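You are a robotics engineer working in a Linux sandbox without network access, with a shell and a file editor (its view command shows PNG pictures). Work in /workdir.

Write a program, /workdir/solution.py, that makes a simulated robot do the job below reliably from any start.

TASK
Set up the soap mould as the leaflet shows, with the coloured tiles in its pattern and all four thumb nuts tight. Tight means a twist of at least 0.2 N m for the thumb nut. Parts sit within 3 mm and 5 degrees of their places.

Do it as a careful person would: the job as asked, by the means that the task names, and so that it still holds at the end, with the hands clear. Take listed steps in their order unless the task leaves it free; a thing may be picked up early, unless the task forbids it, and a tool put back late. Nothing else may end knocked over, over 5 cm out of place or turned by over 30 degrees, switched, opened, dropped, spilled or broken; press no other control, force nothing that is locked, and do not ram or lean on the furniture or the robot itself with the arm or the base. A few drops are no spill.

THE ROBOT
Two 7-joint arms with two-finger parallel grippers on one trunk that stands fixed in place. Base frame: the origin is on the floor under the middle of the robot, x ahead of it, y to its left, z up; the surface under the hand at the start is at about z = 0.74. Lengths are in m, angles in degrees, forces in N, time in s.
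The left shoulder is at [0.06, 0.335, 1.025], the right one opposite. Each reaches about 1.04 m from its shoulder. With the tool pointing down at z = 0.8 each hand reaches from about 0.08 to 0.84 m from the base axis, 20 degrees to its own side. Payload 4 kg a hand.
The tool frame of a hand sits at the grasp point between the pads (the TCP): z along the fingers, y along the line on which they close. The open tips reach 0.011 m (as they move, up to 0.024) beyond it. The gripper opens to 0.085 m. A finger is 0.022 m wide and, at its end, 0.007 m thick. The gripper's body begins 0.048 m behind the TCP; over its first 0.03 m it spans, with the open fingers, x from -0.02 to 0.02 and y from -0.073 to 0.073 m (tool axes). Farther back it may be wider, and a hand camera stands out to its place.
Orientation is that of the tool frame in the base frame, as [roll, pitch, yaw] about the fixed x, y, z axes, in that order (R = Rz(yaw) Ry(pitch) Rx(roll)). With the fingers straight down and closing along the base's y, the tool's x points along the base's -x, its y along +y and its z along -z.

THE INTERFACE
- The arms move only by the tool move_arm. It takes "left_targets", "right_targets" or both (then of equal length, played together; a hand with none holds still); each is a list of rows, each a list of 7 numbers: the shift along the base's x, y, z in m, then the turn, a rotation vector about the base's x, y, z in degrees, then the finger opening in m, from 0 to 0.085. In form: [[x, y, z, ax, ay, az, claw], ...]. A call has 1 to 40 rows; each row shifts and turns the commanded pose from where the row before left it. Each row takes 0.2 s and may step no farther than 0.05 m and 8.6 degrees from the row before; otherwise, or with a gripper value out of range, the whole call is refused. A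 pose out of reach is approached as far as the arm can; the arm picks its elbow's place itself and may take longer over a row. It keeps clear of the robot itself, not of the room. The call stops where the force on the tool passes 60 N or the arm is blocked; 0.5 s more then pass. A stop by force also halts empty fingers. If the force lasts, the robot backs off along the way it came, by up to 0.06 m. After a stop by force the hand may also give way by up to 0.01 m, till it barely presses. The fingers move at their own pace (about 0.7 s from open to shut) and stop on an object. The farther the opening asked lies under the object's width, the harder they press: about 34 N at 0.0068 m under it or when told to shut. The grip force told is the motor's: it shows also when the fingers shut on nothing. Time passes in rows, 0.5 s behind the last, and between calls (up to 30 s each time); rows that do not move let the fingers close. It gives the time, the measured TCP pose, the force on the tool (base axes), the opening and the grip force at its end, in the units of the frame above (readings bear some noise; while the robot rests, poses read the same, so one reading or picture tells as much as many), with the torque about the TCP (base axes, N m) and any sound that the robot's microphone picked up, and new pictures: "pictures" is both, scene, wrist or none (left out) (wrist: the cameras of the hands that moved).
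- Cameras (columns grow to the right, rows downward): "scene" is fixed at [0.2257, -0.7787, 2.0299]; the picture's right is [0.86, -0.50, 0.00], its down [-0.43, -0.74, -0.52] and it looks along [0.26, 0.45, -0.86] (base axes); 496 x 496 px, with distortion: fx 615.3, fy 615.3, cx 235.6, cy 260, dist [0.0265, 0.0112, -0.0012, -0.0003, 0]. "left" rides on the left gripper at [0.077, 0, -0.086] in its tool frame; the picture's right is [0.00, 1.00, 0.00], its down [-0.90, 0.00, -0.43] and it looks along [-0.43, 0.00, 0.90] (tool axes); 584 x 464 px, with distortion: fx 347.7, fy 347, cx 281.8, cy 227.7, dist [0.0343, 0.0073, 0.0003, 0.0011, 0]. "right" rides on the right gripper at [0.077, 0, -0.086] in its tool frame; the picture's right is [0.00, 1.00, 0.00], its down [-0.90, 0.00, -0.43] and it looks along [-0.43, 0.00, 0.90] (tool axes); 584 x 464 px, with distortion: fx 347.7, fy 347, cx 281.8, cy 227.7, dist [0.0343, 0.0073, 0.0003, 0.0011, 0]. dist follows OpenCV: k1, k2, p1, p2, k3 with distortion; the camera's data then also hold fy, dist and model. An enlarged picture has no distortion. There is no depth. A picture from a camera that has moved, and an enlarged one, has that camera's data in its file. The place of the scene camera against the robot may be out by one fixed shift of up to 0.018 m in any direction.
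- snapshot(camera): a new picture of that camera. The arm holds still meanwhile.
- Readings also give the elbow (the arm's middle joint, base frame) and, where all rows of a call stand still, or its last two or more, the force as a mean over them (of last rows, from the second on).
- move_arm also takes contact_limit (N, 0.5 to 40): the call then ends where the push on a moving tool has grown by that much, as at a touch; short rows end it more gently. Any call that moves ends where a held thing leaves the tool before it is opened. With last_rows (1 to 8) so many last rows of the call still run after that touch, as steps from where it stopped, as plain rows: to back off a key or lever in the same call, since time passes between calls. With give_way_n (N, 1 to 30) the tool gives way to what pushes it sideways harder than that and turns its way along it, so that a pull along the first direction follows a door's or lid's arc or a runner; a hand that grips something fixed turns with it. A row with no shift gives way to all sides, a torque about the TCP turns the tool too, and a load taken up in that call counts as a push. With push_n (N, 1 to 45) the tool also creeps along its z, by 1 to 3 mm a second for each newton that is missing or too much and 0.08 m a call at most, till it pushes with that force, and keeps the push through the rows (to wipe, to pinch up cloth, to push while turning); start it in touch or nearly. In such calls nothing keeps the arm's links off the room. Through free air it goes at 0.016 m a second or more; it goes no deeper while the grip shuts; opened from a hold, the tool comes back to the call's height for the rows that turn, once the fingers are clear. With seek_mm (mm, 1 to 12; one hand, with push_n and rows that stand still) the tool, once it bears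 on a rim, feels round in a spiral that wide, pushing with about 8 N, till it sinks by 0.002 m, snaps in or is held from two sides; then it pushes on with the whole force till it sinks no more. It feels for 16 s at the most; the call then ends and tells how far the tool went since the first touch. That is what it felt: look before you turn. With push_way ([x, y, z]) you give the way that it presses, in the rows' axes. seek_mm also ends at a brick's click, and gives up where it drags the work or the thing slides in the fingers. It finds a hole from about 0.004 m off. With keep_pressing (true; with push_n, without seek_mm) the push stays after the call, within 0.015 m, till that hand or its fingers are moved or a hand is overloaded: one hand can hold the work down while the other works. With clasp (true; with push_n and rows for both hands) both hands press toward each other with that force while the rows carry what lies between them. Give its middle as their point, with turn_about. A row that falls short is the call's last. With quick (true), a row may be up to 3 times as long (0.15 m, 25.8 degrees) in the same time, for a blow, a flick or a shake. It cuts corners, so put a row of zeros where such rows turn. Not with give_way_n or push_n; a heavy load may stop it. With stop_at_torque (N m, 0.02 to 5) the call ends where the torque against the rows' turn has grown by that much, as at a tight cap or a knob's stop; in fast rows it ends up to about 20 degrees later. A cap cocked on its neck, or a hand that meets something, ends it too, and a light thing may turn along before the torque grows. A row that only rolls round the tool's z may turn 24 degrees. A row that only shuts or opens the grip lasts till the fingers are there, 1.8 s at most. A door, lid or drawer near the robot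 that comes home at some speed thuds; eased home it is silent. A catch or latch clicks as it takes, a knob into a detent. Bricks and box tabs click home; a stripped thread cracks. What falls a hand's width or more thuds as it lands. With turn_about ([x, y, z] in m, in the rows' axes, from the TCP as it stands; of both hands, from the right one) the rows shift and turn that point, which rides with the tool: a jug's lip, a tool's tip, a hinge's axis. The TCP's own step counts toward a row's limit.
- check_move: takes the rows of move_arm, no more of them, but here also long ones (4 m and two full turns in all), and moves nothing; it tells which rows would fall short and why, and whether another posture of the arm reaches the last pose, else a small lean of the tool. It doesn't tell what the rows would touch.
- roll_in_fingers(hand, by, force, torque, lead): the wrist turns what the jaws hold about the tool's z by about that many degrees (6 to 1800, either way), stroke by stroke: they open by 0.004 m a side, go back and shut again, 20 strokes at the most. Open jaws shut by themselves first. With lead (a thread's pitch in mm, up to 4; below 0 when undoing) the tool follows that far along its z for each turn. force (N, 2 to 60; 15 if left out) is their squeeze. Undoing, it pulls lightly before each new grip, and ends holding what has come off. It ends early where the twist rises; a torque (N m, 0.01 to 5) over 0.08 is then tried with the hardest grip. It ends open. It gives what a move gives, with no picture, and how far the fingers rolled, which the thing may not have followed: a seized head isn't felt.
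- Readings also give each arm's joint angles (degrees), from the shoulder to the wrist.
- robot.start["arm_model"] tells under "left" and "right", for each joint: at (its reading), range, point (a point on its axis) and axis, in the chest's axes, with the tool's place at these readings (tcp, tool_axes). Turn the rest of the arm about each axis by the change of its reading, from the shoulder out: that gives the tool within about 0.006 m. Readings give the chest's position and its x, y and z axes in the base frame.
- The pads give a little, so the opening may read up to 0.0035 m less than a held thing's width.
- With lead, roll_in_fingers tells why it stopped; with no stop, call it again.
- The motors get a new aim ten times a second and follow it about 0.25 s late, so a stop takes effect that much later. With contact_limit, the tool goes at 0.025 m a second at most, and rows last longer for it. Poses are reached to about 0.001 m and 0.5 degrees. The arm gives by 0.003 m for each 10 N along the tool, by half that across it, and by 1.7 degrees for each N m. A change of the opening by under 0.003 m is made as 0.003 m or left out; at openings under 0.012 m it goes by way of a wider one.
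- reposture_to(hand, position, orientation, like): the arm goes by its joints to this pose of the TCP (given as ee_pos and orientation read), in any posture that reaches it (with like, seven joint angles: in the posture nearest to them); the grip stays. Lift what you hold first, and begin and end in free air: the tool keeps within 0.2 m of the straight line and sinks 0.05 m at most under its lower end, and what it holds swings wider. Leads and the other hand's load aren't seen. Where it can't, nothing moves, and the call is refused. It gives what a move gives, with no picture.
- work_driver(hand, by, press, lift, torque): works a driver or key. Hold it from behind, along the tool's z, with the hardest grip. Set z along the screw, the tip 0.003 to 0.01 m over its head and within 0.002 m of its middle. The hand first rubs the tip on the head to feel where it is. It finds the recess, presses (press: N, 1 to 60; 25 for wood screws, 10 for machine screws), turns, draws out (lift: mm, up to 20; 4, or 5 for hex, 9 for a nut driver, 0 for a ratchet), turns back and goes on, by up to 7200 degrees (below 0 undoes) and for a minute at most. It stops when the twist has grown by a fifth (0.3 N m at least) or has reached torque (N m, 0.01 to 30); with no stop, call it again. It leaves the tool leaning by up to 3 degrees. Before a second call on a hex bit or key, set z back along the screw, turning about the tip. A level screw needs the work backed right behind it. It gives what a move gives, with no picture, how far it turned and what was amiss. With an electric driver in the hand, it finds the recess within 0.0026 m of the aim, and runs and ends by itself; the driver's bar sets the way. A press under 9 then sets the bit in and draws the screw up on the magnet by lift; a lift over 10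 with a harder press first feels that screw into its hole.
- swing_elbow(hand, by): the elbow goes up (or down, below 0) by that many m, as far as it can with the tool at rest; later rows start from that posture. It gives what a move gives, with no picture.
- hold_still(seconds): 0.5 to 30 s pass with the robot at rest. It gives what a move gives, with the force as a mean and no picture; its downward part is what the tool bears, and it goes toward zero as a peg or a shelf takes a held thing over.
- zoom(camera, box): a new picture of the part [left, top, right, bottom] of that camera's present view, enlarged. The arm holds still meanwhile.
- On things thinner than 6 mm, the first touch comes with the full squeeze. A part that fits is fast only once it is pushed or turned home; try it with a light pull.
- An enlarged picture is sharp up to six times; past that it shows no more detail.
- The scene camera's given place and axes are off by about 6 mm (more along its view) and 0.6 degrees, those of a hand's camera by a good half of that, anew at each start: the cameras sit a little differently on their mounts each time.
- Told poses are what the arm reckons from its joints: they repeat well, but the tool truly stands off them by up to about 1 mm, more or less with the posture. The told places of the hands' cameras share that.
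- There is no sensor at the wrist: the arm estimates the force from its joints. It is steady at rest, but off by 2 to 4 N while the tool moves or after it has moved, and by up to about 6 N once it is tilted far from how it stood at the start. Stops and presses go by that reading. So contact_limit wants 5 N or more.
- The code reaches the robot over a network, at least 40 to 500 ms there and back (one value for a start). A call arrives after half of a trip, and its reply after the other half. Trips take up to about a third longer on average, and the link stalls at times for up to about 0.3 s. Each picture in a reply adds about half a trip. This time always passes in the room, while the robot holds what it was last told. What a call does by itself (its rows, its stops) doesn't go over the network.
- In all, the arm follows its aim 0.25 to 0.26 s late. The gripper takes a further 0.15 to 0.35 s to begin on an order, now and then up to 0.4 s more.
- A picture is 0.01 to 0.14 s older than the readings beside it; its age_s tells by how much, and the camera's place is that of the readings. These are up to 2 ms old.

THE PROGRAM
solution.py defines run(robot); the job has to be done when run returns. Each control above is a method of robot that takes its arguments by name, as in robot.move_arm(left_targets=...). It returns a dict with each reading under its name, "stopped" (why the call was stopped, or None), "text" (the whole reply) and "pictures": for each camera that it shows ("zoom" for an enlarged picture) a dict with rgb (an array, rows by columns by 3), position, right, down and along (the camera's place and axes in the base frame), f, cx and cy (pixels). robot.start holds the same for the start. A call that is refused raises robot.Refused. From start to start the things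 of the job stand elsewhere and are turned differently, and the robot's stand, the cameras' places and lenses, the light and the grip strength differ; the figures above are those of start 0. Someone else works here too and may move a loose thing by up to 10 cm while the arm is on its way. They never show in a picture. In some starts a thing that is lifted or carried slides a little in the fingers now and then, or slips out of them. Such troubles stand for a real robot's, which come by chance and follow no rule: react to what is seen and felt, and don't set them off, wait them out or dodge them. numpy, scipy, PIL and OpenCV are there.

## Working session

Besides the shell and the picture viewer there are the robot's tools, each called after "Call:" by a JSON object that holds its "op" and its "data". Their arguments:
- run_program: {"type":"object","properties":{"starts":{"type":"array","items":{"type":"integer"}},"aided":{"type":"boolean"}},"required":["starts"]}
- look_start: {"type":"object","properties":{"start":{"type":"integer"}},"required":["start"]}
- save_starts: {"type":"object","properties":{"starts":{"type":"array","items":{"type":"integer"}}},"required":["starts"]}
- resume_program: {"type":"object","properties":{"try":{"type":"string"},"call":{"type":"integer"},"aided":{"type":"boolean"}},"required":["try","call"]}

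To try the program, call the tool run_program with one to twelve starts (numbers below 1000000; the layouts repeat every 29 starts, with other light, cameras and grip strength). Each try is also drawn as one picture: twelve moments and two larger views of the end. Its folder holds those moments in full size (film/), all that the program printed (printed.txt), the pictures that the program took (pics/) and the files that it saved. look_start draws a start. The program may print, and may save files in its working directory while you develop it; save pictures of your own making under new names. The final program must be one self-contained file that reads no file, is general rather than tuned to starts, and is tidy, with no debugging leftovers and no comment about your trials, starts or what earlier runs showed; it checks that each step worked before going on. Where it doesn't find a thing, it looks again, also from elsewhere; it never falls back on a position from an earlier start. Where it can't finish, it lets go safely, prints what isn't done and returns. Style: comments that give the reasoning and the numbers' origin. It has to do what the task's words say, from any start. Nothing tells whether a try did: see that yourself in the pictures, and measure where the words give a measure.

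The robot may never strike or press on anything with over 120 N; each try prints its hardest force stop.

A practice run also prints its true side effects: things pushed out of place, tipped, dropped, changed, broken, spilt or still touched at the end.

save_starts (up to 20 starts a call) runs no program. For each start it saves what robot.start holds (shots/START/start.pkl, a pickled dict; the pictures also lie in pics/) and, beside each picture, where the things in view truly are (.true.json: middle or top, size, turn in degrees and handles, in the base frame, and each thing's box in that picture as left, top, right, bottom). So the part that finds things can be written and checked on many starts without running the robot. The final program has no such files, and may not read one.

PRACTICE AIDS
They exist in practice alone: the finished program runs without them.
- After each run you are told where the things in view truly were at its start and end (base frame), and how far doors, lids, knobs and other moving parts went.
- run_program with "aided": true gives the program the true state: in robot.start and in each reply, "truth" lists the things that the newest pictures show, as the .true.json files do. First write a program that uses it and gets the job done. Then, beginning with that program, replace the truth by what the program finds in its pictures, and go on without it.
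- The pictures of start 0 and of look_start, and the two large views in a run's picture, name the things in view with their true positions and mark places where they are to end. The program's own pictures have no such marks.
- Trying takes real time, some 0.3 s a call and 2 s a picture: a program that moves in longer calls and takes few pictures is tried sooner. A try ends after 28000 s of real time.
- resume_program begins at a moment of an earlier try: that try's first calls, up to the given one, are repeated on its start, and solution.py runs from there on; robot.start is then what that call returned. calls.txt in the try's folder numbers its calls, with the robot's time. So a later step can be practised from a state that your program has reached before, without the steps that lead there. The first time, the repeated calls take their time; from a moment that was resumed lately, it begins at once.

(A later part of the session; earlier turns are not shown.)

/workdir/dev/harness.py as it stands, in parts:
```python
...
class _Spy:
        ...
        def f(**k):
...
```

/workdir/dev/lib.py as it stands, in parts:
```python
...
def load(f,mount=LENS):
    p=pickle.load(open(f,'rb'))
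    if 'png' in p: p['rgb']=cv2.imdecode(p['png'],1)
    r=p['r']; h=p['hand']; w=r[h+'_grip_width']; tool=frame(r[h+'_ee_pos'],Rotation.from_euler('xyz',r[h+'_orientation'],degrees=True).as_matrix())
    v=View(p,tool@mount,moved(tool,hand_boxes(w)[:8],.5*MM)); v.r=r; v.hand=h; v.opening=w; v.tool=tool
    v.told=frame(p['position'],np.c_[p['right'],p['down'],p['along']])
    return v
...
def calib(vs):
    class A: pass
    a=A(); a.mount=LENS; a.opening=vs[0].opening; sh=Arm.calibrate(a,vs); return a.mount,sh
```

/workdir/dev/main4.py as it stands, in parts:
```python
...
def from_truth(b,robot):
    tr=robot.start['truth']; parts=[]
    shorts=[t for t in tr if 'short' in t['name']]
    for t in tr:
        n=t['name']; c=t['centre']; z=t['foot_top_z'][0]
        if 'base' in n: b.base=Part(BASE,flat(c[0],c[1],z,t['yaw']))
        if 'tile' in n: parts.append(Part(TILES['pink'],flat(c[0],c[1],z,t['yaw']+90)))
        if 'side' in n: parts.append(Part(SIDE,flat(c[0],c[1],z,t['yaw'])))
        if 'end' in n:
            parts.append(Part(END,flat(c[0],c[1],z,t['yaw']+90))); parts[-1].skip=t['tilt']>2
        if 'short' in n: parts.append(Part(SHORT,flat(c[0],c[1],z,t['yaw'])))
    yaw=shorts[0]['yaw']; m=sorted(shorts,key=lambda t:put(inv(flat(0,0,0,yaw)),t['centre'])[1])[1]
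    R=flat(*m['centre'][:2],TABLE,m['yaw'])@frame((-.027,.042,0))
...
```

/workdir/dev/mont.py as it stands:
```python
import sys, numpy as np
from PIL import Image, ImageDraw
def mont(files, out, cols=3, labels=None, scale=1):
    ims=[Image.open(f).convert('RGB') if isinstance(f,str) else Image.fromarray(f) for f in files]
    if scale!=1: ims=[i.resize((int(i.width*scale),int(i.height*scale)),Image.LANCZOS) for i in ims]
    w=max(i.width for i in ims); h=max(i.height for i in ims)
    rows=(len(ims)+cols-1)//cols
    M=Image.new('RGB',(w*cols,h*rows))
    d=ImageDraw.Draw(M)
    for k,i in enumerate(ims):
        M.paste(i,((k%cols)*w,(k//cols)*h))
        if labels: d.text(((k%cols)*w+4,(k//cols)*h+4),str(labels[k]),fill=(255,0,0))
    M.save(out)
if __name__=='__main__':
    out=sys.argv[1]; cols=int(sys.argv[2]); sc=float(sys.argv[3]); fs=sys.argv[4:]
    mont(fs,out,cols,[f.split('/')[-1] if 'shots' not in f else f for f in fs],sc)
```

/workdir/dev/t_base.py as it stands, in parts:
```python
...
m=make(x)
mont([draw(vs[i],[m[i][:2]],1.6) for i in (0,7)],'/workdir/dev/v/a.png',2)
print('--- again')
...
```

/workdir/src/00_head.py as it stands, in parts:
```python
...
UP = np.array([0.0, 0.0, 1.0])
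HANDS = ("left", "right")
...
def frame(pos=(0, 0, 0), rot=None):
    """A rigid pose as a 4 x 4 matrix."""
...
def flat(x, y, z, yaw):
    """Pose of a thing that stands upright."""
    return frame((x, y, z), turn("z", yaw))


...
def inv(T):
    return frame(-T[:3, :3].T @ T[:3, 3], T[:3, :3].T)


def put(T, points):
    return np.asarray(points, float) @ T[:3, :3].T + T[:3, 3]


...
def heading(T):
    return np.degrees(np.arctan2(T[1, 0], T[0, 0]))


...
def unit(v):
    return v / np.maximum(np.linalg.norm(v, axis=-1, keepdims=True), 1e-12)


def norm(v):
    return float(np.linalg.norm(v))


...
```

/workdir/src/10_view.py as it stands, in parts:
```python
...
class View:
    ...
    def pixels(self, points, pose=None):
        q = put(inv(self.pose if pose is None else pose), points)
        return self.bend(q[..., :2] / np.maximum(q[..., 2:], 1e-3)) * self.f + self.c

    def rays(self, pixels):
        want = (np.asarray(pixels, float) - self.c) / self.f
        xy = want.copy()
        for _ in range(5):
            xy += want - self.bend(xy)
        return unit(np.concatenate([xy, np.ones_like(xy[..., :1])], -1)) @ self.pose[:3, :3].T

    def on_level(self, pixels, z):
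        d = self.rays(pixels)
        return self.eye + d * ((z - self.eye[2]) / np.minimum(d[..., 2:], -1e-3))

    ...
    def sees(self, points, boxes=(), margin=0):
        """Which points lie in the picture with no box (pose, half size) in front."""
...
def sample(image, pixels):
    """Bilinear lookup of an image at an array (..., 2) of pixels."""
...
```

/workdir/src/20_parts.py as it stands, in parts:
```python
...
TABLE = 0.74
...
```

```bash
cd /workdir; cat > dev/sum.py <<'E'
import glob,re,sys,ast,numpy as np
for d in sorted(glob.glob(f'/workdir/runs/{sys.argv[1]}_*')):
    L=open(d+'/calls.log').read().split('\n'); cur='';n=0;g=[];out=[]
    for l in L:
        if l[:1].isdigit():
            n=int(l.split()[0]); m=re.search(r' g([\d.]+) ',l)
            if m and float(m[1])>5: g.append(float(m[1]))
            if 'sound' in l or 'heard' in l: out.append(f'{n} SOUND {l[-150:]}')
        if '=====' in l: cur=l[11:]
        if re.search('TROUBLE|MOVED|HIGH|BAD',l): out.append(f'{n} {cur}: {l[5:200]}')
        if l.startswith('   # in hand'):
            v=np.array(ast.literal_eval(l[l.index('['):l.index(']')+1]))
            if np.abs(v[:3]).max()>2 or np.abs(v[3:]).max()>2.5: out.append(f'{n} {cur}: {l[5:200]}')
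    print(d[-7:],'grip',np.median(g),L[-2][5:]); print('\n'.join('    '+o for o in out))
E
python dev/sum.py 019
```

```text
start41 grip 40.7 real time 691.97
    50 blue tile left 0: HIGH
    186 grooved side left 0: in hand [-2.59, -0.51, -8.33, 0.13, 2.96, 0.26] 0.7614 88 w 0.0199
    192 grooved side left 0: HIGH
    206 end board left 0: in hand [2.72, -0.03, 0.25, 0.01, 1.47, -0.02] 0.9636 55 w 0.01
    227 end board left 0: in hand [3.35, 0.01, 0.65, -0.0, 1.49, 0.02] 1.0 55 w 0.01
    234 end board left 0: HIGH
    248 short divider left 0: in hand [3.07, -0.0, -0.57, 0.0, 2.52, -0.01] 0.9592 49 w 0.004
    268 short divider left 0: in hand [3.15, 0.08, 4.2, -0.02, 1.21, -0.0] 0.875 48 w 0.004
    288 short divider left 0: in hand [2.17, -0.02, -1.42, 0.01, 3.44, 0.01] 0.9796 49 w 0.004
    306 long divider left 0: in hand [-2.02, -0.04, 1.35, -0.05, -1.52, 0.05] 0.9815 54 w 0.004
start42 grip 41.7 real time 547.63
    78 green tile right 12: in hand [-2.61, -0.1, 0.23, -0.01, -2.68, 2.29] 0.7439 82 w 0.0208
    191 short divider left 12: in hand [3.59, 0.06, -4.74, -0.09, 3.67, 0.0] 0.8841 69 w 0.004
    210 short divider left 12: in hand [0.64, 0.09, -5.83, -0.07, -0.35, -0.03] 0.9683 63 w 0.004
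    230 short divider left 12: in hand [3.86, -0.07, -1.97, -0.02, 2.61, 0.05] 0.9403 67 w 0.004
    235 short divider left 12: HIGH
start43 grip 33.6 real time 638.48
    210 end board left 0: in hand [3.22, 0.09, 1.05, -0.02, 1.2, -0.01] 0.94 50 w 0.0099
    231 short divider left 0: in hand [2.62, 0.16, 4.29, -0.03, 1.52, -0.03] 0.9552 67 w 0.0041
    250 short divider left 0: in hand [1.94, 0.46, 6.19, 0.08, -1.15, 0.14] 0.9683 63 w 0.0041
    270 short divider left 0: in hand [2.28, 0.02, 0.17, -0.02, 4.67, -0.05] 0.9697 66 w 0.0041
start44 grip 43.6 real time 639.0
    21 yellow tile right 0: BAD GRIP
    151 grooved side left 0: in hand [-1.85, -0.26, -2.41, 0.06, 1.2, 0.16] 0.8659 82 w 0.0201
    159 grooved side left 0: HIGH
    194 end board left 0: in hand [2.68, -0.04, -1.01, 0.01, 3.22, -0.12] 0.9636 55 w 0.01
    214 short divider left 0: in hand [1.25, -0.01, -1.61, 0.0, 3.59, -0.01] 0.9592 49 w 0.0041
    234 short divider left 0: in hand [1.87, -0.05, -0.93, 0.01, 3.4, 0.01] 0.9565 46 w 0.0041
    254 short divider left 0: in hand [3.12, -0.02, -0.43, 0.01, 3.14, -0.02] 0.9412 51 w 0.0041
    272 long divider left 0: in hand [0.82, -0.02, 3.73, 0.01, -1.23, -0.05] 0.9423 52 w 0.0041
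start45 grip 27.7 real time 339.63
    94 green tile left 24: in hand [-4.75, 0.0, 0.6, -0.0, 0.18, -2.81] 0.9841 63 w 0.0208
    188 grooved side left 0: TROUBLE the left arm was stopped on its way: stopped in row 6 (left hand): the held thing left the tool; the commanded pose is now the measured one
start46 grip 38.6 real time 586.7
    134 blue tile right 0: in hand [0.22, -0.18, -2.83, 0.01, -3.13, -0.06] 0.9028 72 w 0.02
    168 grooved side left 0: in hand [2.18, -0.21, 1.81, 0.04, -1.39, -0.2] 0.9342 76 w 0.02
    210 end board left 0: in hand [-1.1, 0.0, -1.89, 0.0, -3.52, 0.02] 0.9412 51 w 0.01
    250 short divider left 0: in hand [3.07, 0.03, -0.59, 0.01, 3.34, -0.03] 0.9412 68 w 0.0041
    270 short divider left 12: in hand [0.82, -0.14, -5.01, -0.03, -1.62, -0.05] 0.9375 64 w 0.0041
    277 short divider left 12: HIGH
    290 long divider left 0: in hand [-2.87, 0.11, 2.29, -0.02, -1.06, 0.02] 0.987 77 w 0.0041
start47 grip 38.6 real time 724.07
    202 end board left 0: in hand [3.09, 0.08, 0.34, -0.02, 1.59, -0.03] 0.9455 55 w 0.01
    241 short divider left 0: in hand [3.12, -0.02, 5.11, 0.01, 2.3, -0.01] 0.9388 49 w 0.0041
    262 short divider right 12: in hand [1.66, 0.22, 4.46, 0.05, -0.08, 0.02] 0.9677 62 w 0.0041
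    282 short divider right 12: in hand [2.17, 0.06, 1.75, 0.03, -0.1, -0.04] 0.8871 62 w 0.0041
start48 grip 27.6 real time 616.49
    21 yellow tile right 0: BAD GRIP
    198 end board left 0: in hand [2.48, 0.06, -0.36, -0.01, 1.43, -0.04] 1.0 55 w 0.0099
start49 grip 35.6 real time 579.45
    109 green tile right 24: in hand [2.33, -0.04, 0.1, 0.01, -0.53, -1.09] 0.9667 60 w 0.0207
    224 short divider left 0: in hand [2.25, 0.05, 2.51, -0.01, 0.37, 0.05] 0.88 50 w 0.0041
    244 short divider left 0: in hand [1.91, 0.04, -1.43, -0.01, 3.09, 0.07] 0.96 50 w 0.0041
    261 short divider left 0: in hand [2.4, 0.03, 3.09, -0.01, 0.59, 0.1] 0.8824 51 w 0.0041
start50 grip 38.7 real time 645.54
    240 short divider left 0: in hand [0.23, -0.13, -1.94, -0.02, 4.86, -0.04] 0.9231 65 w 0.004
    260 short divider left 0: in hand [2.42, -0.07, -0.87, -0.03, 2.95, -0.03] 0.9394 66 w 0.004
    302 long divider left 0: in hand [-0.4, -0.04, 2.77, 0.07, 1.89, 0.19] 0.9891 92 w 0.004
start51 grip 41.7 real time 595.43
    105 green tile right 0: BAD GRIP
    214 short divider left 0: in hand [0.44, 0.04, -3.03, -0.01, 4.47, -0.02] 0.9783 46 w 0.004
    234 short divider left 0: in hand [2.85, -0.03, 4.81, 0.01, 1.32, 0.03] 0.9783 46 w 0.004
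start52 grip 26.6 real time 626.97
    58 green tile right 12: in hand [-0.44, 0.15, -0.51, -0.01, -2.83, 0.59] 0.9231 78 w 0.0208
    205 end board left 0: in hand [2.27, 0.06, 0.02, -0.02, 1.67, 0.03] 0.9643 56 w 0.01
    226 end board left 0: in hand [-2.37, -0.01, -0.1, 0.0, -1.66, -0.03] 0.9286 56 w 0.01
    247 short divider left 0: in hand [3.17, -0.06, -0.44, 0.01, 2.98, -0.02] 0.9796 49 w 0.004
    264 short divider left 0: in hand [2.85, -0.03, -0.32, 0.01, 2.71, 0.01] 0.9574 47 w 0.004
    284 short divider left 0: in hand [3.19, -0.06, 0.02, 0.02, 2.97, 0.03] 0.9796 49 w 0.004
```

```bash
cd /workdir; cat > dev/pv.py <<'E'
# pv.py run:n1,n2 run:a-b ... : montage of saved pictures
from lib import *
ims=[];names=[]
for arg in sys.argv[1:]:
    r,a=arg.split(':'); d=glob.glob(f'/workdir/runs/{r.replace("_","_start")}*')[0]
    fs=sorted(glob.glob(d+'/p*.pkl'))
    if '-' in a: lo,hi=map(int,a.split('-')); fs=[f for f in fs if lo<=int(f[-8:-4])<=hi]
    else: fs=[f for f in fs if str(int(f[-8:-4])) in a.split(',')]
    ims+=[cv2.imdecode(pickle.load(open(f,'rb'))['png'],1) for f in fs]; names+=[r+':'+f[-8:-4] for f in fs]
mont(ims,'/workdir/dev/v/a.png',3 if len(ims)<7 else 4,names,scale=1 if len(ims)<4 else .75)
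E
cat > dev/lg <<'E'
#!/bin/sh
# lg run_start from to
awk -v a=$2 -v b=$3 '/^[0-9]/{n=$1} n>=a&&n<=b' /workdir/runs/$(echo $1 | sed s/_/_start/)/calls.log | grep -v '# settle' | sed -e "s/ {'left_mean.*//; s/ {'taken.*//; s/ {'stopped.*//; s/_targets//; s/move_arm //; s/ T\[[^]]*\]//; s/; the commanded.*//; s/'//g; s/ q7=[-0-9.]*//" | cut -c1-${4:-170}
E
chmod +x dev/lg; dev/lg 019_44 16 24; dev/lg 019_45 180 192;  cd dev; python pv.py 019_44:17-24 019_45:180-192
```

```text
16 t=35.6 snapshot {camera: right} -> [0.6199, -0.1013, 1.0812] [-179.9, 29.9, -179.9] F[-1.3, 0.9, 0.1] w0.0852 g0.1 
   # side [0.7084019769357496, 0.9950248756218906]
   # side [0.7774480712166172, 0.9494949494949495]
   # ===== yellow tile right 0
17 t=43.7 {right: 29} -> [0.6573, -0.2785, 0.8484] [179.9, 0.1, 15.3] F[-1.4, 1.7, 0.6] w0.0381 g0.0 
18 t=43.7 snapshot {camera: right} -> [0.6573, -0.2785, 0.8484] [179.9, 0.1, 15.3] F[-1.4, 1.7, 0.6] w0.0381 g0.0 
   # pick [0.26, 0.88, 0.27, 0.0, 0.0, 0.7] 0.9658 117
19 t=45.5 {right: 1} -> [0.6576, -0.2773, 0.8071] [179.9, 0.2, 15.3] F[-1.9, 0.6, -0.1] w0.0381 g0.0  
20 t=47.7 {right: 1, contact_limit: 10} -> [0.6584, -0.2772, 0.7732] [179.9, 0.1, 15.3] F[-1.3, -0.1, 1.3] w0.0381 g0.1  
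21 t=49.4 {right: 1} -> [0.6585, -0.2772, 0.7736] [179.9, 0.1, 15.3] F[-1.4, 0.1, 1.4] w0.0 g34.6 
   # grip None 0.0 [0.43, 0.24, -0.81, -0.1, -0.1, 0.4]
   # BAD GRIP
22 t=49.4 snapshot {camera: right} -> [0.6585, -0.2772, 0.7736] [179.9, 0.1, 15.3] F[-1.4, 0.1, 1.4] w0.0 g34.6 
23 t=51.6 {right: 1} -> [0.6585, -0.2772, 0.7736] [179.9, 0.1, 15.3] F[-1.5, -0.2, 1.4] w0.0381 g0.1 
24 t=53.8 {right: 3} -> [0.6582, -0.2767, 0.873] [179.9, 0.1, 15.3] F[-1.8, 0.3, 1.0] w0.0381 g0.1  
180 t=329.0 snapshot {camera: left} -> [0.6685, 0.0607, 0.8568] [180.0, 0.0, -4.7] F[0.2, -0.7, -0.4] w0.0304 g0.1 
   # base [-0.23, 0.51, 0.26, 0.0, 0.0, 0.03] 0.897 1233
   # fitted [-0.2, -0.22, -0.87, 0.05, 0.0, -0.03] 0.9848 132
   # ===== grooved side left 0
181 t=333.1 {left: 16} -> [0.4875, 0.5221, 0.8484] [179.9, -0.1, 89.9] F[-0.2, -1.4, 0.7] w0.0343 g0.0 
182 t=333.1 snapshot {camera: left} -> [0.4875, 0.5221, 0.8484] [179.9, -0.1, 89.9] F[-0.2, -1.4, 0.7] w0.0343 g0.0 
   # pick [0.08, -0.01, -0.0, 0.0, 0.0, -0.02] 1.0 137
183 t=334.3 {left: 1} -> [0.4871, 0.5218, 0.8167] [-180.0, -0.1, 89.9] F[-1.1, -1.7, 1.3] w0.0343 g0.1  
184 t=336.3 {left: 1, contact_limit: 10} -> [0.4878, 0.5222, 0.7813] [-180.0, -0.1, 89.9] F[0.6, -2.1, 1.8] w0.0343 g0.0  
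185 t=337.7 {left: 1} -> [0.488, 0.5222, 0.7816] [179.9, -0.1, 89.9] F[0.8, -2.0, 1.9] w0.0201 g27.9 
   # grip None 0.0201 [0.16, 0.61, 0.29, -0.1, 0.1, 0.05]
186 t=337.7 snapshot {camera: left} -> [0.488, 0.5222, 0.7816] [179.9, -0.1, 89.9] F[0.8, -2.0, 1.9] w0.0201 g27.9 
187 t=339.1 {left: 3} -> [0.4875, 0.5224, 0.8027] [-180.0, -0.1, 89.9] F[-0.3, -1.1, -1.8] w0.0201 g28.1  
188 t=341.0 {left: 17} -> [0.5403, 0.4337, 0.8669] [-179.6, 0.0, 64.0] F[0.2, -1.7, 1.5] w0.0 g20.4 stopped in row 6 (left hand): the held thing left the tool
   # TROUBLE the left arm was stopped on its way: stopped in row 6 (left hand): the held thing left the tool
189 t=341.0 snapshot {camera: left} -> [0.5403, 0.4337, 0.8669] [-179.6, 0.0, 64.0] F[0.2, -1.7, 1.5] w0.0 g20.4 
190 t=343.1 {left: 3} -> [0.5402, 0.4341, 0.9865] [-179.8, 0.1, 64.0] F[0.0, -1.0, 1.0] w0.0848 g0.1  
191 t=343.1 snapshot {camera: left} -> [0.5402, 0.4341, 0.9865] [-179.8, 0.1, 64.0] F[0.0, -1.0, 1.0] w0.0848 g0.1 
192 t=348.2 {left: 21} -> [0.3805, 0.4999, 1.0805] [-179.8, 0.0, -90.1] F[-0.9, -1.5, 1.0] w0.0848 g0.1  
   # checkpoint 192
   # real time 339.63
```

View /workdir/dev/v/a.png

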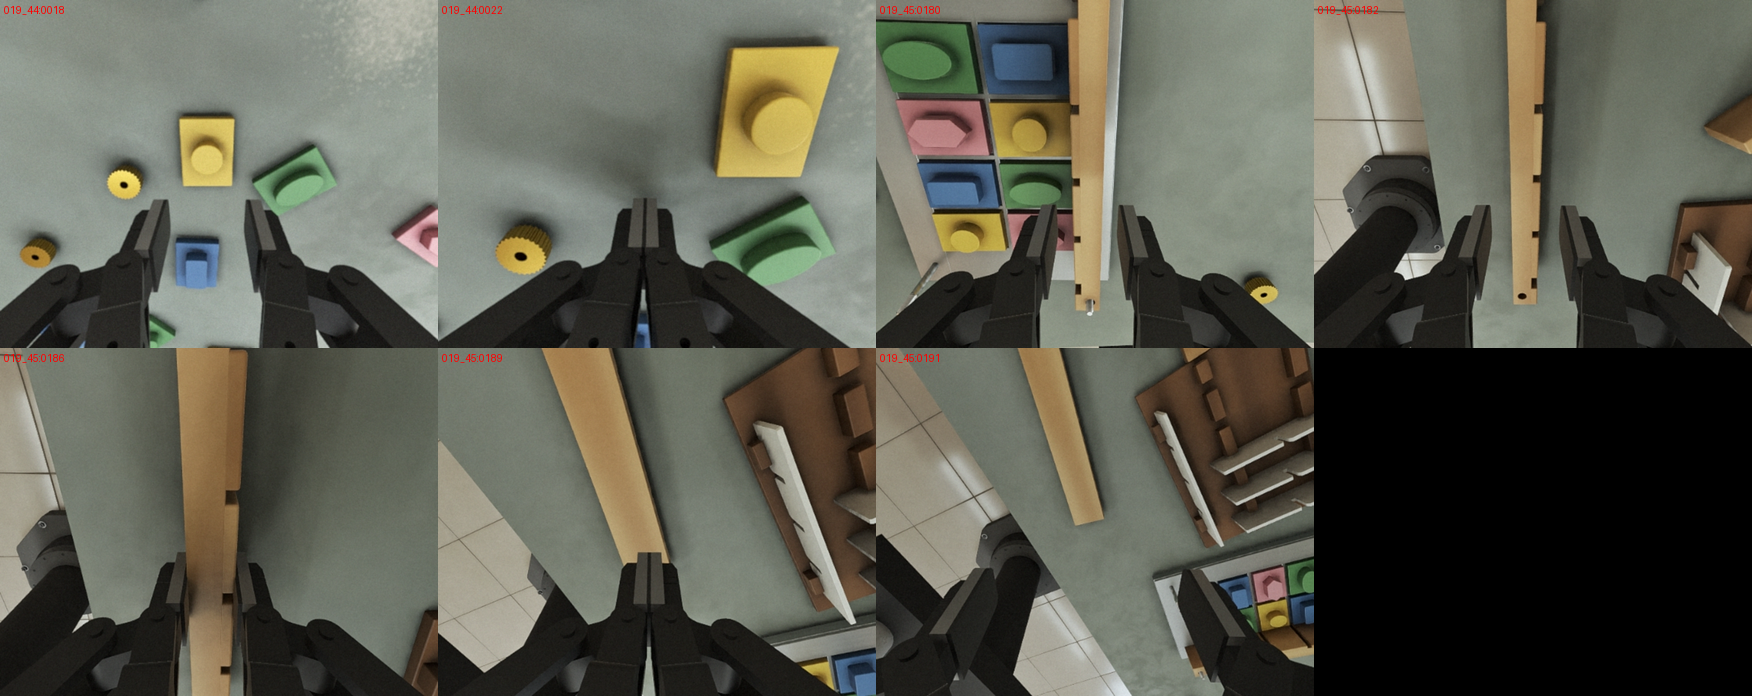

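```bash
cd /workdir; for s in "41 40 51" "41 180 193" "41 222 235" "44 145 160" "42 225 236" "46 265 278"; do set -- $s; echo == $s; dev/lg 019_$1 $2 $3 | grep -E '# (grip|in hand|land|swept|bottom|fitted)' | cut -c5-110; done; cd dev; python pv.py 019_41:180-186 019_41:224-227 019_45:91-94 019_46:267-270
```

```text
== 41 40 51
 grip None 0.0199 [-0.53, 0.06, 0.12, -0.0, -0.1, -0.13]
 in hand [-0.66, 0.01, 0.33, -0.0, 1.19, 0.05] 0.9014 71 w 0.0199
 land True 1.85 [-0.3, 1.3, 1.1]
 swept 1.75 lag 3.9 [-0.6, 0.8, 6.7] [0.36, 0.16, -0.0, -0.0, 0.59, -0.18]
 bottom True 4.75 [-0.6, 0.8, 6.7]
== 41 180 193
 grip None 0.0199 [0.02, -0.16, 0.15, -0.3, -0.3, -0.01]
 in hand [-2.59, -0.51, -8.33, 0.13, 2.96, 0.26] 0.7614 88 w 0.0199
 land False -4.08 [-0.6, 1.3, 0.4]
 swept -5.58 lag -0.4716 [-1.0, 2.5, -0.9] [0.38, -0.0, 0.0, -0.0, -0.1, -0.06]
 bottom True 15.72 [-0.3, 1.4, 0.8]
== 41 222 235
 grip None 0.01 [0.17, 0.13, -0.37, -0.1, -0.1, -0.28]
 in hand [3.35, 0.01, 0.65, -0.0, 1.49, 0.02] 1.0 55 w 0.01
 land False -1.1341 [-0.3, 0.5, 4.4]
 swept -1.43 lag 2.98 [2.0, -0.3, 5.9] [1.19, 1.41, -0.0, -0.1, 0.3, -0.34]
 bottom True 38.47 [2.9, -0.3, 0.8]
== 44 145 160
 grip None 0.0201 [0.64, 1.11, -1.07, -0.1, 0.3, 0.3]
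 in hand [-1.85, -0.26, -2.41, 0.06, 1.2, 0.16] 0.8659 82 w 0.0201
 land False -3.75 [0.1, -1.6, -1.7]
 swept -5.45 lag -0.6115 [0.1, -3.3, -0.7] [0.1, -0.34, 0.0, 0.2, -0.1, -0.26]
 bottom True 4.45 [-1.2, -0.7, 0.8]
== 42 225 236
 grip None 0.004 [0.14, 0.38, 0.44, 0.16, 0.1, -0.28]
 in hand [3.86, -0.07, -1.97, -0.02, 2.61, 0.05] 0.9403 67 w 0.004
 land True 3.84 [2.1, -0.8, 1.6]
 swept -0.48 lag -0.3 [2.5, -1.0, 0.9] [-0.74, 0.06, -0.18, -0.07, -0.2, 0.34]
 bottom False 3.67 [0.4, 1.6, 11.0]
== 46 265 278
 grip None 0.0041 [-0.31, -0.45, -0.29, 0.25, -0.0, -0.25]
 in hand [0.82, -0.14, -5.01, -0.03, -1.62, -0.05] 0.9375 64 w 0.0041
 land True 5.72 [-0.5, -0.8, 2.0]
 swept 1.48 lag -0.2 [-0.8, -0.4, 1.2] [-0.99, 0.17, -0.23, 0.18, -0.2, 0.1]
 bottom True 5.72 [-1.1, 0.4, 2.1]
```

View /workdir/dev/v/a.png

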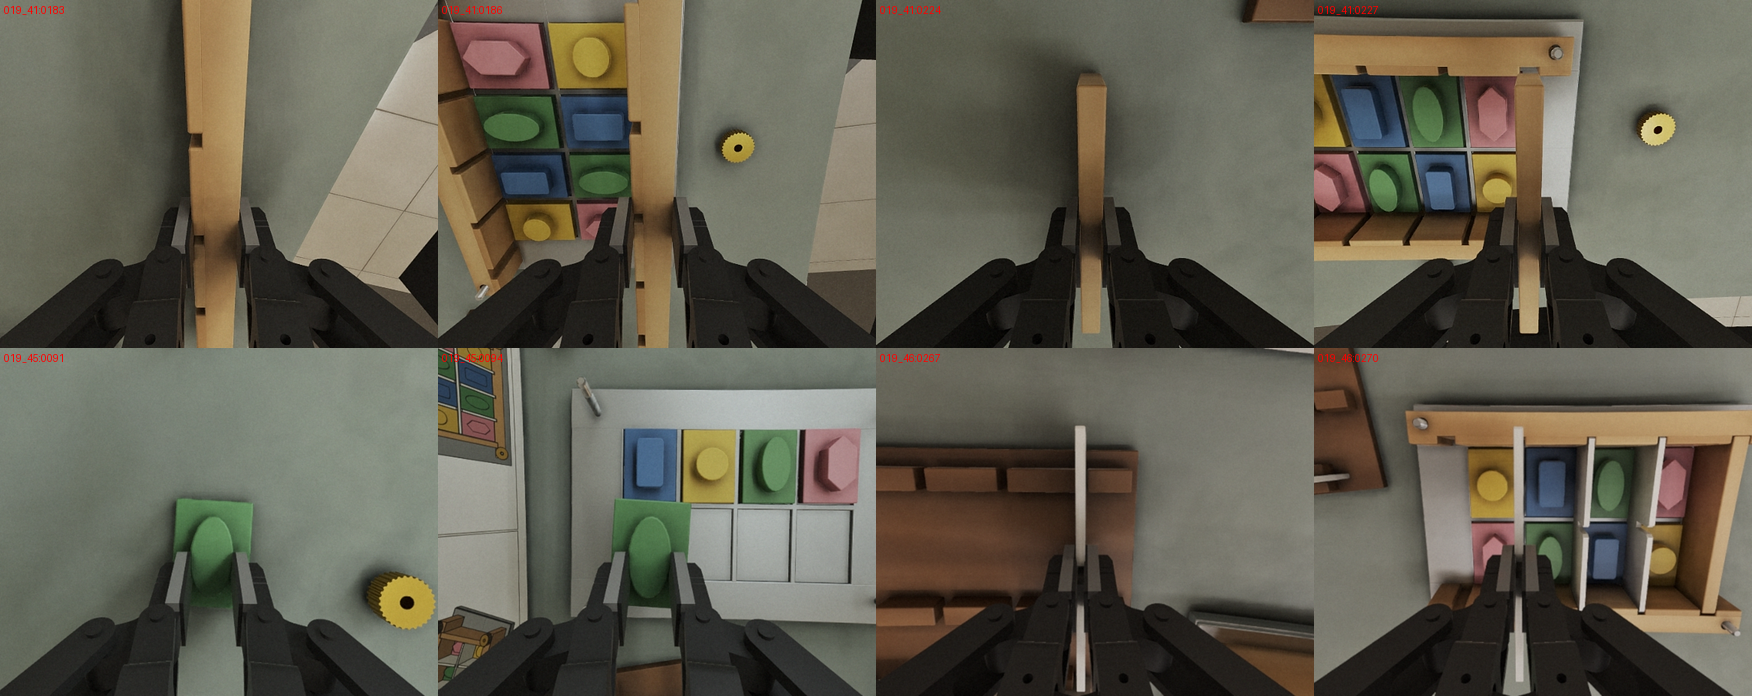

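```bash
cd /workdir
cat > dev/data.py <<'E'
from lib import *
import json
def truth(k): return json.load(open(f'/workdir/shots/{k%29}/pics/000_scene.true.json'))['things']
def survey(n):
    d=(glob.glob(f'/workdir/runs/008_start{n}')+glob.glob(f'/workdir/runs/019_start{n}')+glob.glob(f'/workdir/runs/02*_start{n}'))[0]
    fs=sorted(glob.glob(d+'/p*.pkl'))[:7]; cache=f'/workdir/dev/cache/m{n}.pkl'
    if not os.path.exists(cache):
        os.makedirs('/workdir/dev/cache',exist_ok=True); vs=[load(f) for f in fs]
        pickle.dump({h:calib([v for v in vs if v.hand==h][:3])[0] for h in HANDS},open(cache,'wb'))
    M=pickle.load(open(cache,'rb'))
    vs=[load(f,M[pickle.load(open(f,'rb'))['hand']]) for f in fs]
    return vs,M,d
E
cat > dev/t_col.py <<'E'
from data import *
import collections
st=collections.defaultdict(list)
def feat(rgb): 
    l=np.log(rgb+4.); return np.stack([l[...,0]-l[...,1],l[...,2]-l[...,1],l[...,1]],-1)
for n in range(29,53):
    vs,M,d=survey(n); tr=truth(n); refs=[]
    g=np.array([(x,y,TABLE) for x in np.arange(.48,.84,.01) for y in np.arange(-.6,.6,.01)])
    for v in vs[:6]:
        F=feat(cv2.blur(v.rgb,(3,3))); s=sample(F,v.pixels(g[v.sees(g)])); ref=np.median(s,0)
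        for _ in range(3): ref=np.median(s[np.abs(s-ref)[:,:2].max(1)<.05],0)
        refs.append(ref); v.F=F
    if n%4==0: print(n,np.round(refs,2).tolist())
    for i,v in enumerate(vs[:6]):
        ref=np.median(refs[:3] if i<3 else refs[3:],0); F=v.F-ref
        def add(k,P):
            P=P[v.sees(P,margin=3)]
            if len(P): st[k].append(np.median(sample(F,v.pixels(P)),0))
        s=sample(F,v.pixels(g[v.sees(g)])); s=s[np.abs(s)[:,:2].max(1)<.12]; st['table']+=list(s[::40])
        for t in tr:
            T=flat(*t['centre'][:2],t['foot_top_z'][0],t['yaw']); e=put(inv(T),v.eye)
            if 'base' in t['name']:
                for sx in(-1,1): add('base',put(T,[(sx*.1,y,.014) for y in np.arange(-.05,.05,.01)]))
            if 'side' in t['name']:
                add('woodtop',put(T,[(x,0,.04) for x in np.arange(-.1,.1,.01)]))
                if abs(e[1])>.12: add('woodside',put(T,[(x,np.sign(e[1])*.01,.02) for x in np.arange(-.1,.1,.01)]))
            if 'short' in t['name']:
                add('rack',put(T,[(x,.02*np.sign(e[1]),0) for x in np.arange(-.03,.03,.01)]))
                if abs(e[1])>.1: add('whiteside',put(T,[(x,np.sign(e[1])*.002,.03) for x in np.arange(-.05,.05,.01)]))
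            if 'tile' in t['name']:
                P=put(T,[(x,y,.012) for x in(-.01,0,.01) for y in(-.015,0,.015)])
                if v.sees(P).all():
                    f=np.median(sample(F,v.pixels(P)),0); k='blue' if f[1]>.2 and f[0]<0 else 'green' if f[0]<-.05 else 'yellow' if f[1]<-.3 else 'pink'
                    st[k].append(f)
for k,a in st.items():
    a=np.array(a); print(k,len(a),*[np.round(np.percentile(a[:,i],[1,10,50,90,99]),2) for i in range(3)])
E
cd dev; time python t_col.py
```

```text
32 [[0.0, -0.10999999940395355, 4.690000057220459], [0.009999999776482582, -0.11999999731779099, 4.690000057220459], [0.0, -0.11999999731779099, 4.699999809265137], [-0.029999999329447746, -0.09000000357627869, 4.940000057220459], [-0.029999999329447746, -0.07999999821186066, 4.920000076293945], [-0.029999999329447746, -0.09000000357627869, 4.849999904632568]]
36 [[-0.0, -0.10999999940395355, 4.699999809265137], [-0.0, -0.10999999940395355, 4.71999979019165], [-0.0, -0.10999999940395355, 4.739999771118164], [-0.09000000357627869, -0.03999999910593033, 4.889999866485596], [-0.09000000357627869, -0.03999999910593033, 4.909999847412109], [-0.09000000357627869, -0.03999999910593033, 4.840000152587891]]
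40 [[-0.05000000074505806, -0.10999999940395355, 4.699999809265137], [-0.05000000074505806, -0.11999999731779099, 4.75], [-0.05000000074505806, -0.10999999940395355, 4.710000038146973], [-0.05000000074505806, -0.07999999821186066, 4.849999904632568], [-0.05000000074505806, -0.07999999821186066, 4.929999828338623], [-0.05000000074505806, -0.07999999821186066, 4.849999904632568]]
44 [[-0.07000000029802322, -0.05000000074505806, 4.789999961853027], [-0.05999999865889549, -0.05000000074505806, 4.809999942779541], [-0.05999999865889549, -0.03999999910593033, 4.769999980926514], [-0.05999999865889549, -0.05999999865889549, 5.019999980926514], [-0.05999999865889549, -0.05999999865889549, 4.96999979019165], [-0.05999999865889549, -0.05999999865889549, 4.940000057220459]]
48 [[-0.029999999329447746, -0.09000000357627869, 4.570000171661377], [-0.019999999552965164, -0.10000000149011612, 4.570000171661377], [-0.019999999552965164, -0.09000000357627869, 4.510000228881836], [-0.029999999329447746, -0.10000000149011612, 4.949999809265137], [-0.029999999329447746, -0.10000000149011612, 4.889999866485596], [-0.019999999552965164, -0.10000000149011612, 4.840000152587891]]
52 [[-0.10000000149011612, -0.03999999910593033, 4.670000076293945], [-0.10000000149011612, -0.029999999329447746, 4.679999828338623], [-0.10000000149011612, -0.029999999329447746, 4.75], [-0.05999999865889549, -0.05000000074505806, 4.829999923706055], [-0.05999999865889549, -0.05000000074505806, 4.769999980926514], [-0.05999999865889549, -0.05000000074505806, 4.760000228881836]]
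table 4932 [-0.02 -0.01  0.    0.04  0.09] [-0.06 -0.01  0.    0.04  0.09] [-0.78 -0.19  0.01  0.2   0.53]
woodtop 135 [0.13 0.16 0.19 0.24 0.28] [-0.33 -0.3  -0.24 -0.19 -0.16] [0.11 0.19 0.32 0.4  0.48]
woodside 76 [0.23 0.3  0.34 0.38 0.39] [-0.39 -0.37 -0.33 -0.29 -0.18] [-1.2  -0.91 -0.64 -0.49 -0.41]
rack 172 [0.04 0.06 0.28 0.36 0.37] [-0.26 -0.23 -0.15  0.03  0.06] [-1.16 -0.98 -0.75  0.33  0.54]
base 115 [0.01 0.02 0.04 0.05 0.06] [0.01 0.02 0.06 0.09 0.11] [-0.08  0.07  0.25  0.49  0.61]
whiteside 95 [0.03 0.05 0.07 0.09 0.13] [-0.08 -0.02  0.    0.04  0.06] [-0.18 -0.08  0.07  0.38  0.46]
yellow 107 [0.11 0.13 0.15 0.18 0.2 ] [-0.8  -0.76 -0.65 -0.5  -0.42] [0.06 0.15 0.25 0.34 0.43]
blue 91 [-0.33 -0.32 -0.25 -0.22 -0.18] [0.29 0.31 0.36 0.39 0.42] [-0.45 -0.37 -0.17 -0.01  0.06]
green 93 [-0.38 -0.36 -0.31 -0.26 -0.23] [-0.39 -0.38 -0.3  -0.24 -0.22] [-0.22 -0.12  0.02  0.15  0.26]
pink 97 [0.26 0.28 0.36 0.43 0.47] [0.1  0.11 0.11 0.12 0.14] [-0.15 -0.11  0.02  0.16  0.23]
real	0m8.401s
user	0m13.586s
sys	0m0.308s
```

```bash
cd /workdir/dev; python - <<'E'
from data import *
ims=[];nm=[]
for n in range(29,53):
    vs,M,d=survey(n); ims.append(vs[6].rgb.astype(np.uint8)); nm.append(str(n%29))
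mont(ims,'v/a.png',6,nm,scale=.52)
E
```

```text
(no output)
```

View /workdir/dev/v/a.png

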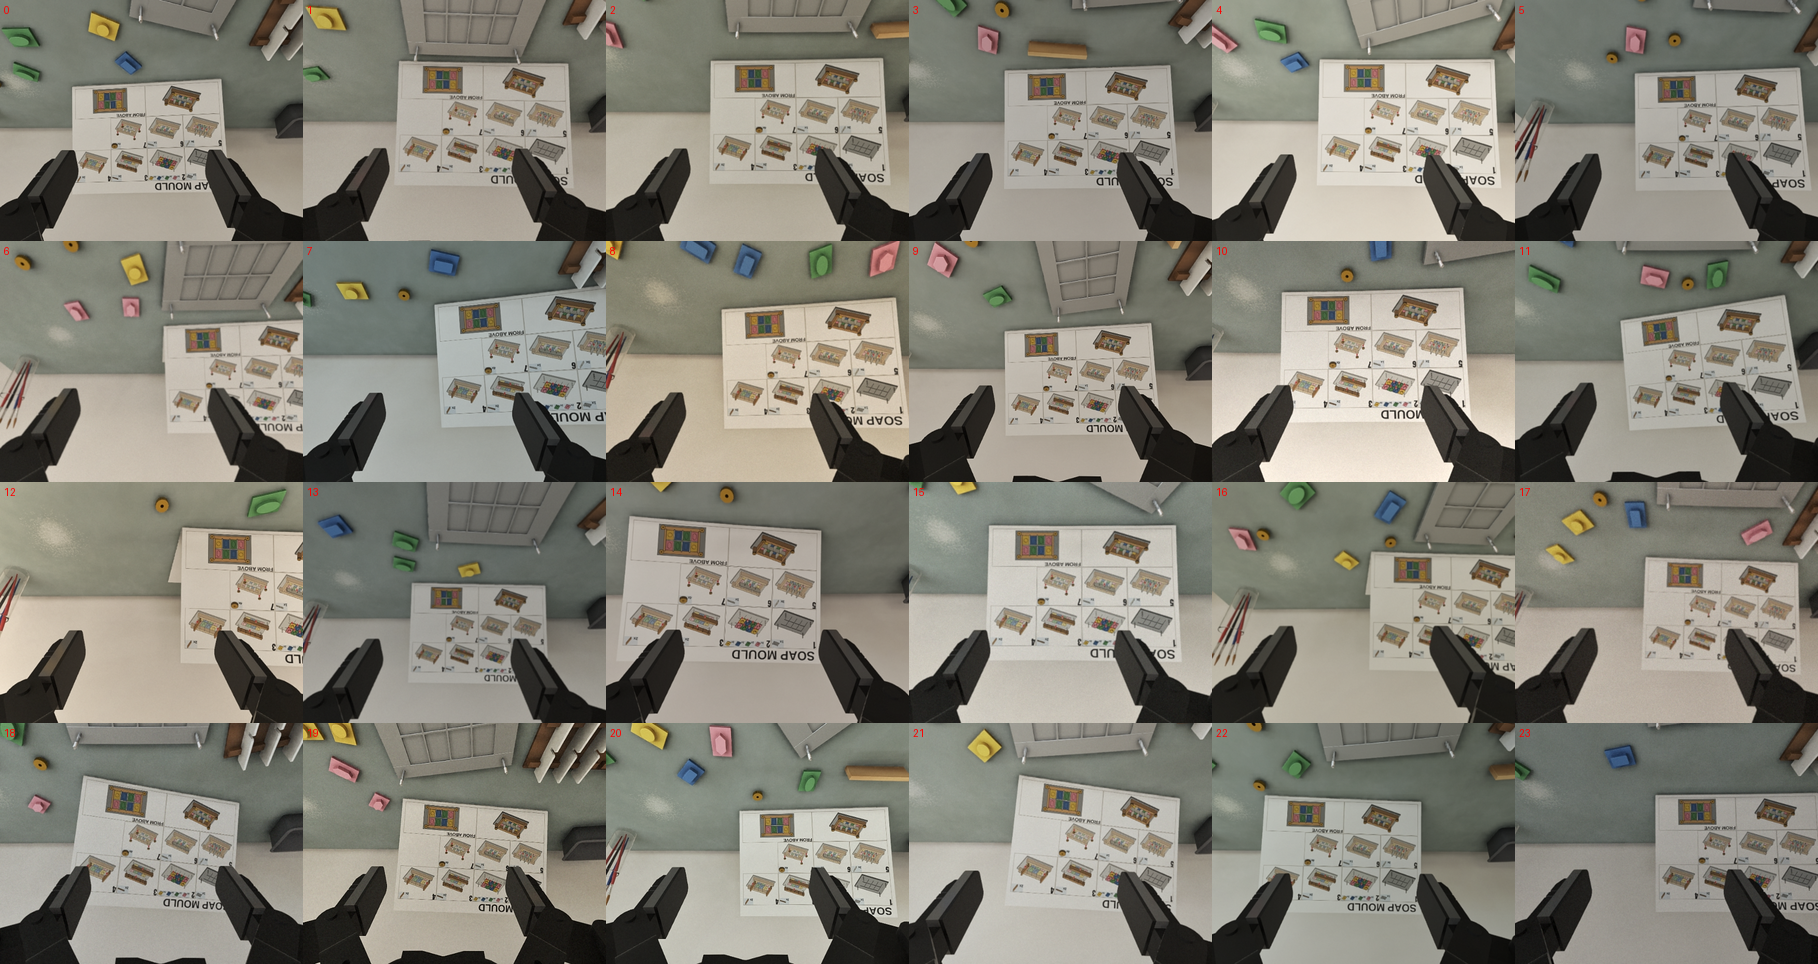

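```bash
cd /workdir/dev; python - <<'E'
from data import *
vs,M,d=survey(44); v=vs[6]
im=cv2.resize(v.rgb.astype(np.uint8)[60:380,130:550],None,fx=3,fy=3,interpolation=cv2.INTER_CUBIC)
vs2,_,_=survey(41)
im2=cv2.resize(vs2[6].rgb.astype(np.uint8)[60:380,300:440],None,fx=3,fy=3,interpolation=cv2.INTER_CUBIC)
cv2.imwrite('v/a.png',np.hstack([im,im2])[...,::-1])
E
```

```text
(no output)
```

View /workdir/dev/v/a.png

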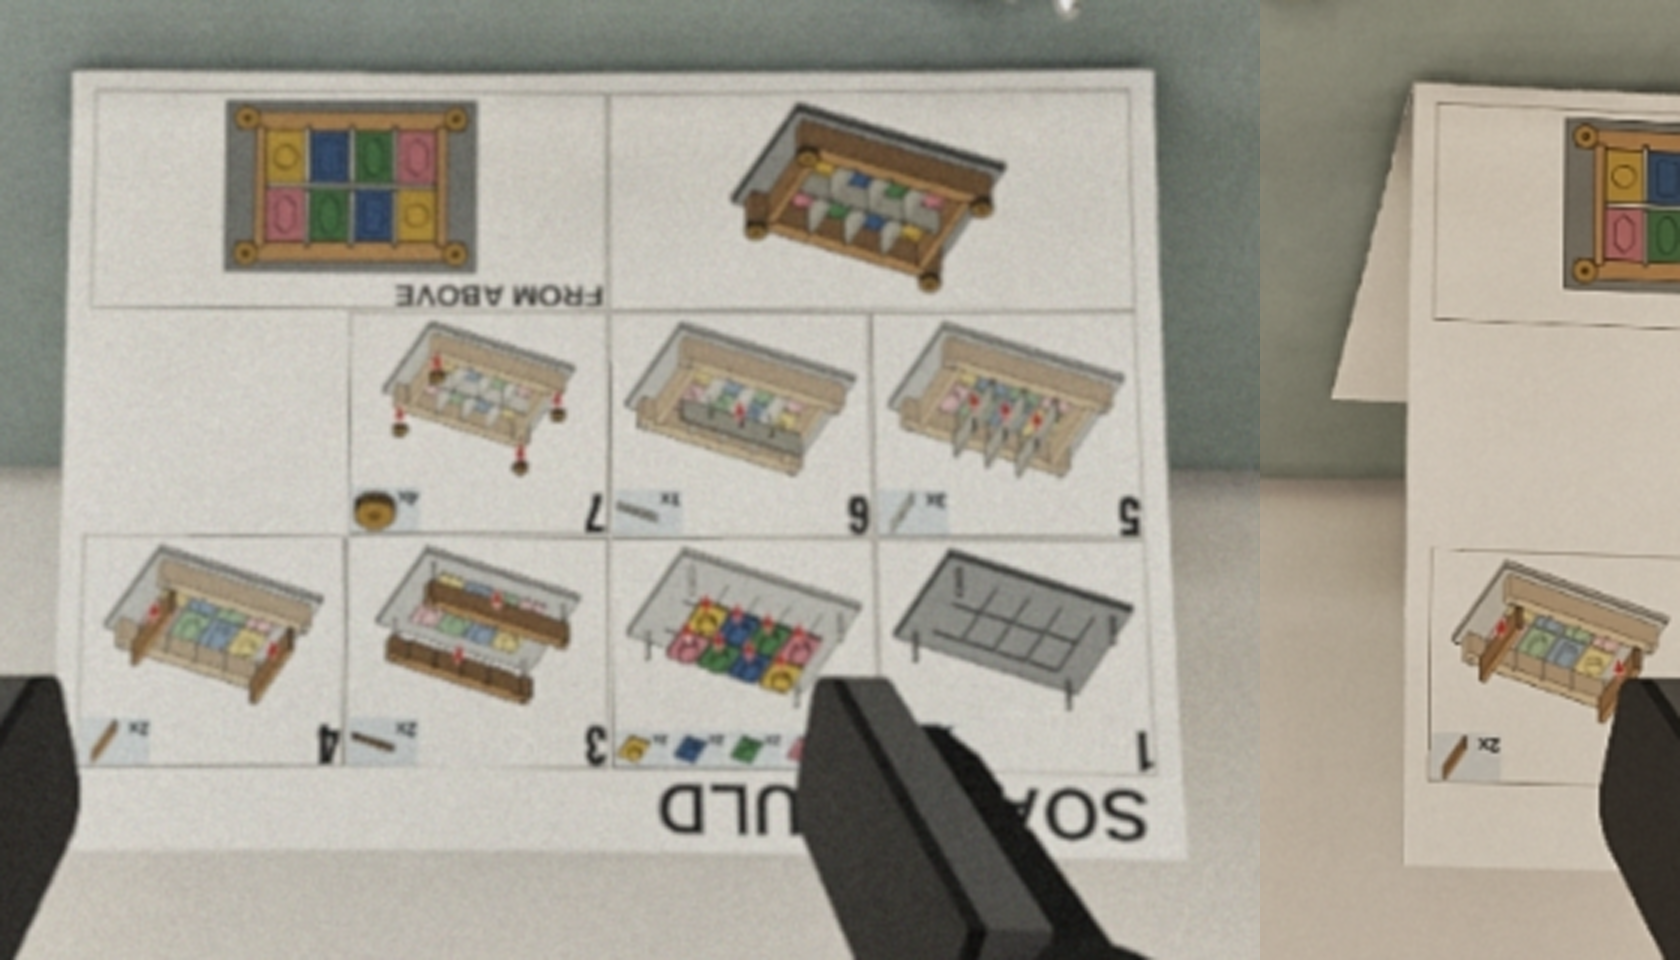

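```bash
cd /workdir/dev; python - <<'E'
from data import *
vs,M,d=survey(44); v=vs[6]
px=lambda p:(np.array(p,float)+.5)/3-.5+(130,60)
foot=v.on_level(px([(73,71),(1153,70)]),TABLE+.002); print(foot,norm(foot[0]-foot[1]))
mid=foot.mean(0); ey=unit(foot[1]-foot[0]); ex=np.cross(ey,UP); R=frame(mid,np.c_[ex,ey,UP]); print(heading(R))
W=norm(foot[0]-foot[1])
def onplane(p,a):
    n=R[:3,:3]@np.array([-np.sin(a),0,np.cos(a)]); d=v.rays(px(p)); P=v.eye+d*(((mid-v.eye)@n)/(d@n))[:,None]
    q=put(inv(R),P); return np.c_[q[:,1],np.hypot(q[:,0],q[:,2])]*1e3
for a in (55,58,60,62,65,70):
    print(a,onplane([(1187,859),(57,560)],np.radians(a)).round(1).tolist(),onplane([(227,101),(477,101),(476,272),(224,271)],np.radians(a)).round(1).tolist())
print(onplane([(287,157),(329,157),(374,157),(417,157),(286,215),(416,215),(248,118),(456,254)],np.radians(60)).round(1).tolist())
F=np.log(cv2.blur(v.rgb,(3,3))+4); t=F[20,100]
for p in [(287,157),(329,157),(374,157),(417,157),(350,118),(235,180),(150,200)]:
    f=sample(F,px([p]))[0]-t; print(p,np.round([f[0]-f[1],f[2]-f[1],f[1]],2))
E
```

```text
[[ 0.75613002 -0.25153095  0.742     ]
 [ 0.75612521  0.17127105  0.742     ]] 0.4228019975288949
0.0006524817331698023
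55 [[228.1, 309.0], [-218.4, 193.9]] [[-150.8, 11.0], [-51.6, 10.4], [-51.6, 77.9], [-152.1, 78.1]]
58 [[217.2, 304.0], [-214.5, 193.5]] [[-150.7, 11.2], [-51.6, 10.6], [-51.7, 78.9], [-151.2, 79.1]]
60 [[210.0, 301.2], [-211.9, 193.5]] [[-150.6, 11.4], [-51.7, 10.7], [-51.8, 79.7], [-150.6, 79.9]]
62 [[203.1, 298.9], [-209.4, 193.8]] [[-150.5, 11.6], [-51.7, 10.9], [-51.8, 80.6], [-149.9, 80.8]]
65 [[192.8, 296.0], [-205.5, 194.6]] [[-150.4, 11.9], [-51.7, 11.3], [-51.9, 82.2], [-148.9, 82.4]]
70 [[175.9, 293.2], [-198.9, 197.3]] [[-150.1, 12.6], [-51.7, 11.9], [-52.0, 85.6], [-147.2, 85.7]]
[[-126.6, 33.9], [-110.0, 33.7], [-92.3, 33.6], [-75.3, 33.5], [-126.6, 57.3], [-75.5, 57.0], [-142.2, 18.2], [-59.7, 72.6]]
(287, 157) [ 0.09 -0.13 -0.35]
(329, 157) [-0.43  0.98 -0.92]
(374, 157) [-0.51  0.25 -0.64]
(417, 157) [ 0.35  0.7  -0.64]
(350, 118) [ 0.12  0.3  -0.5 ]
(235, 180) [-0.12  0.6  -0.55]
(150, 200) [-0.1   0.63  0.07]
```

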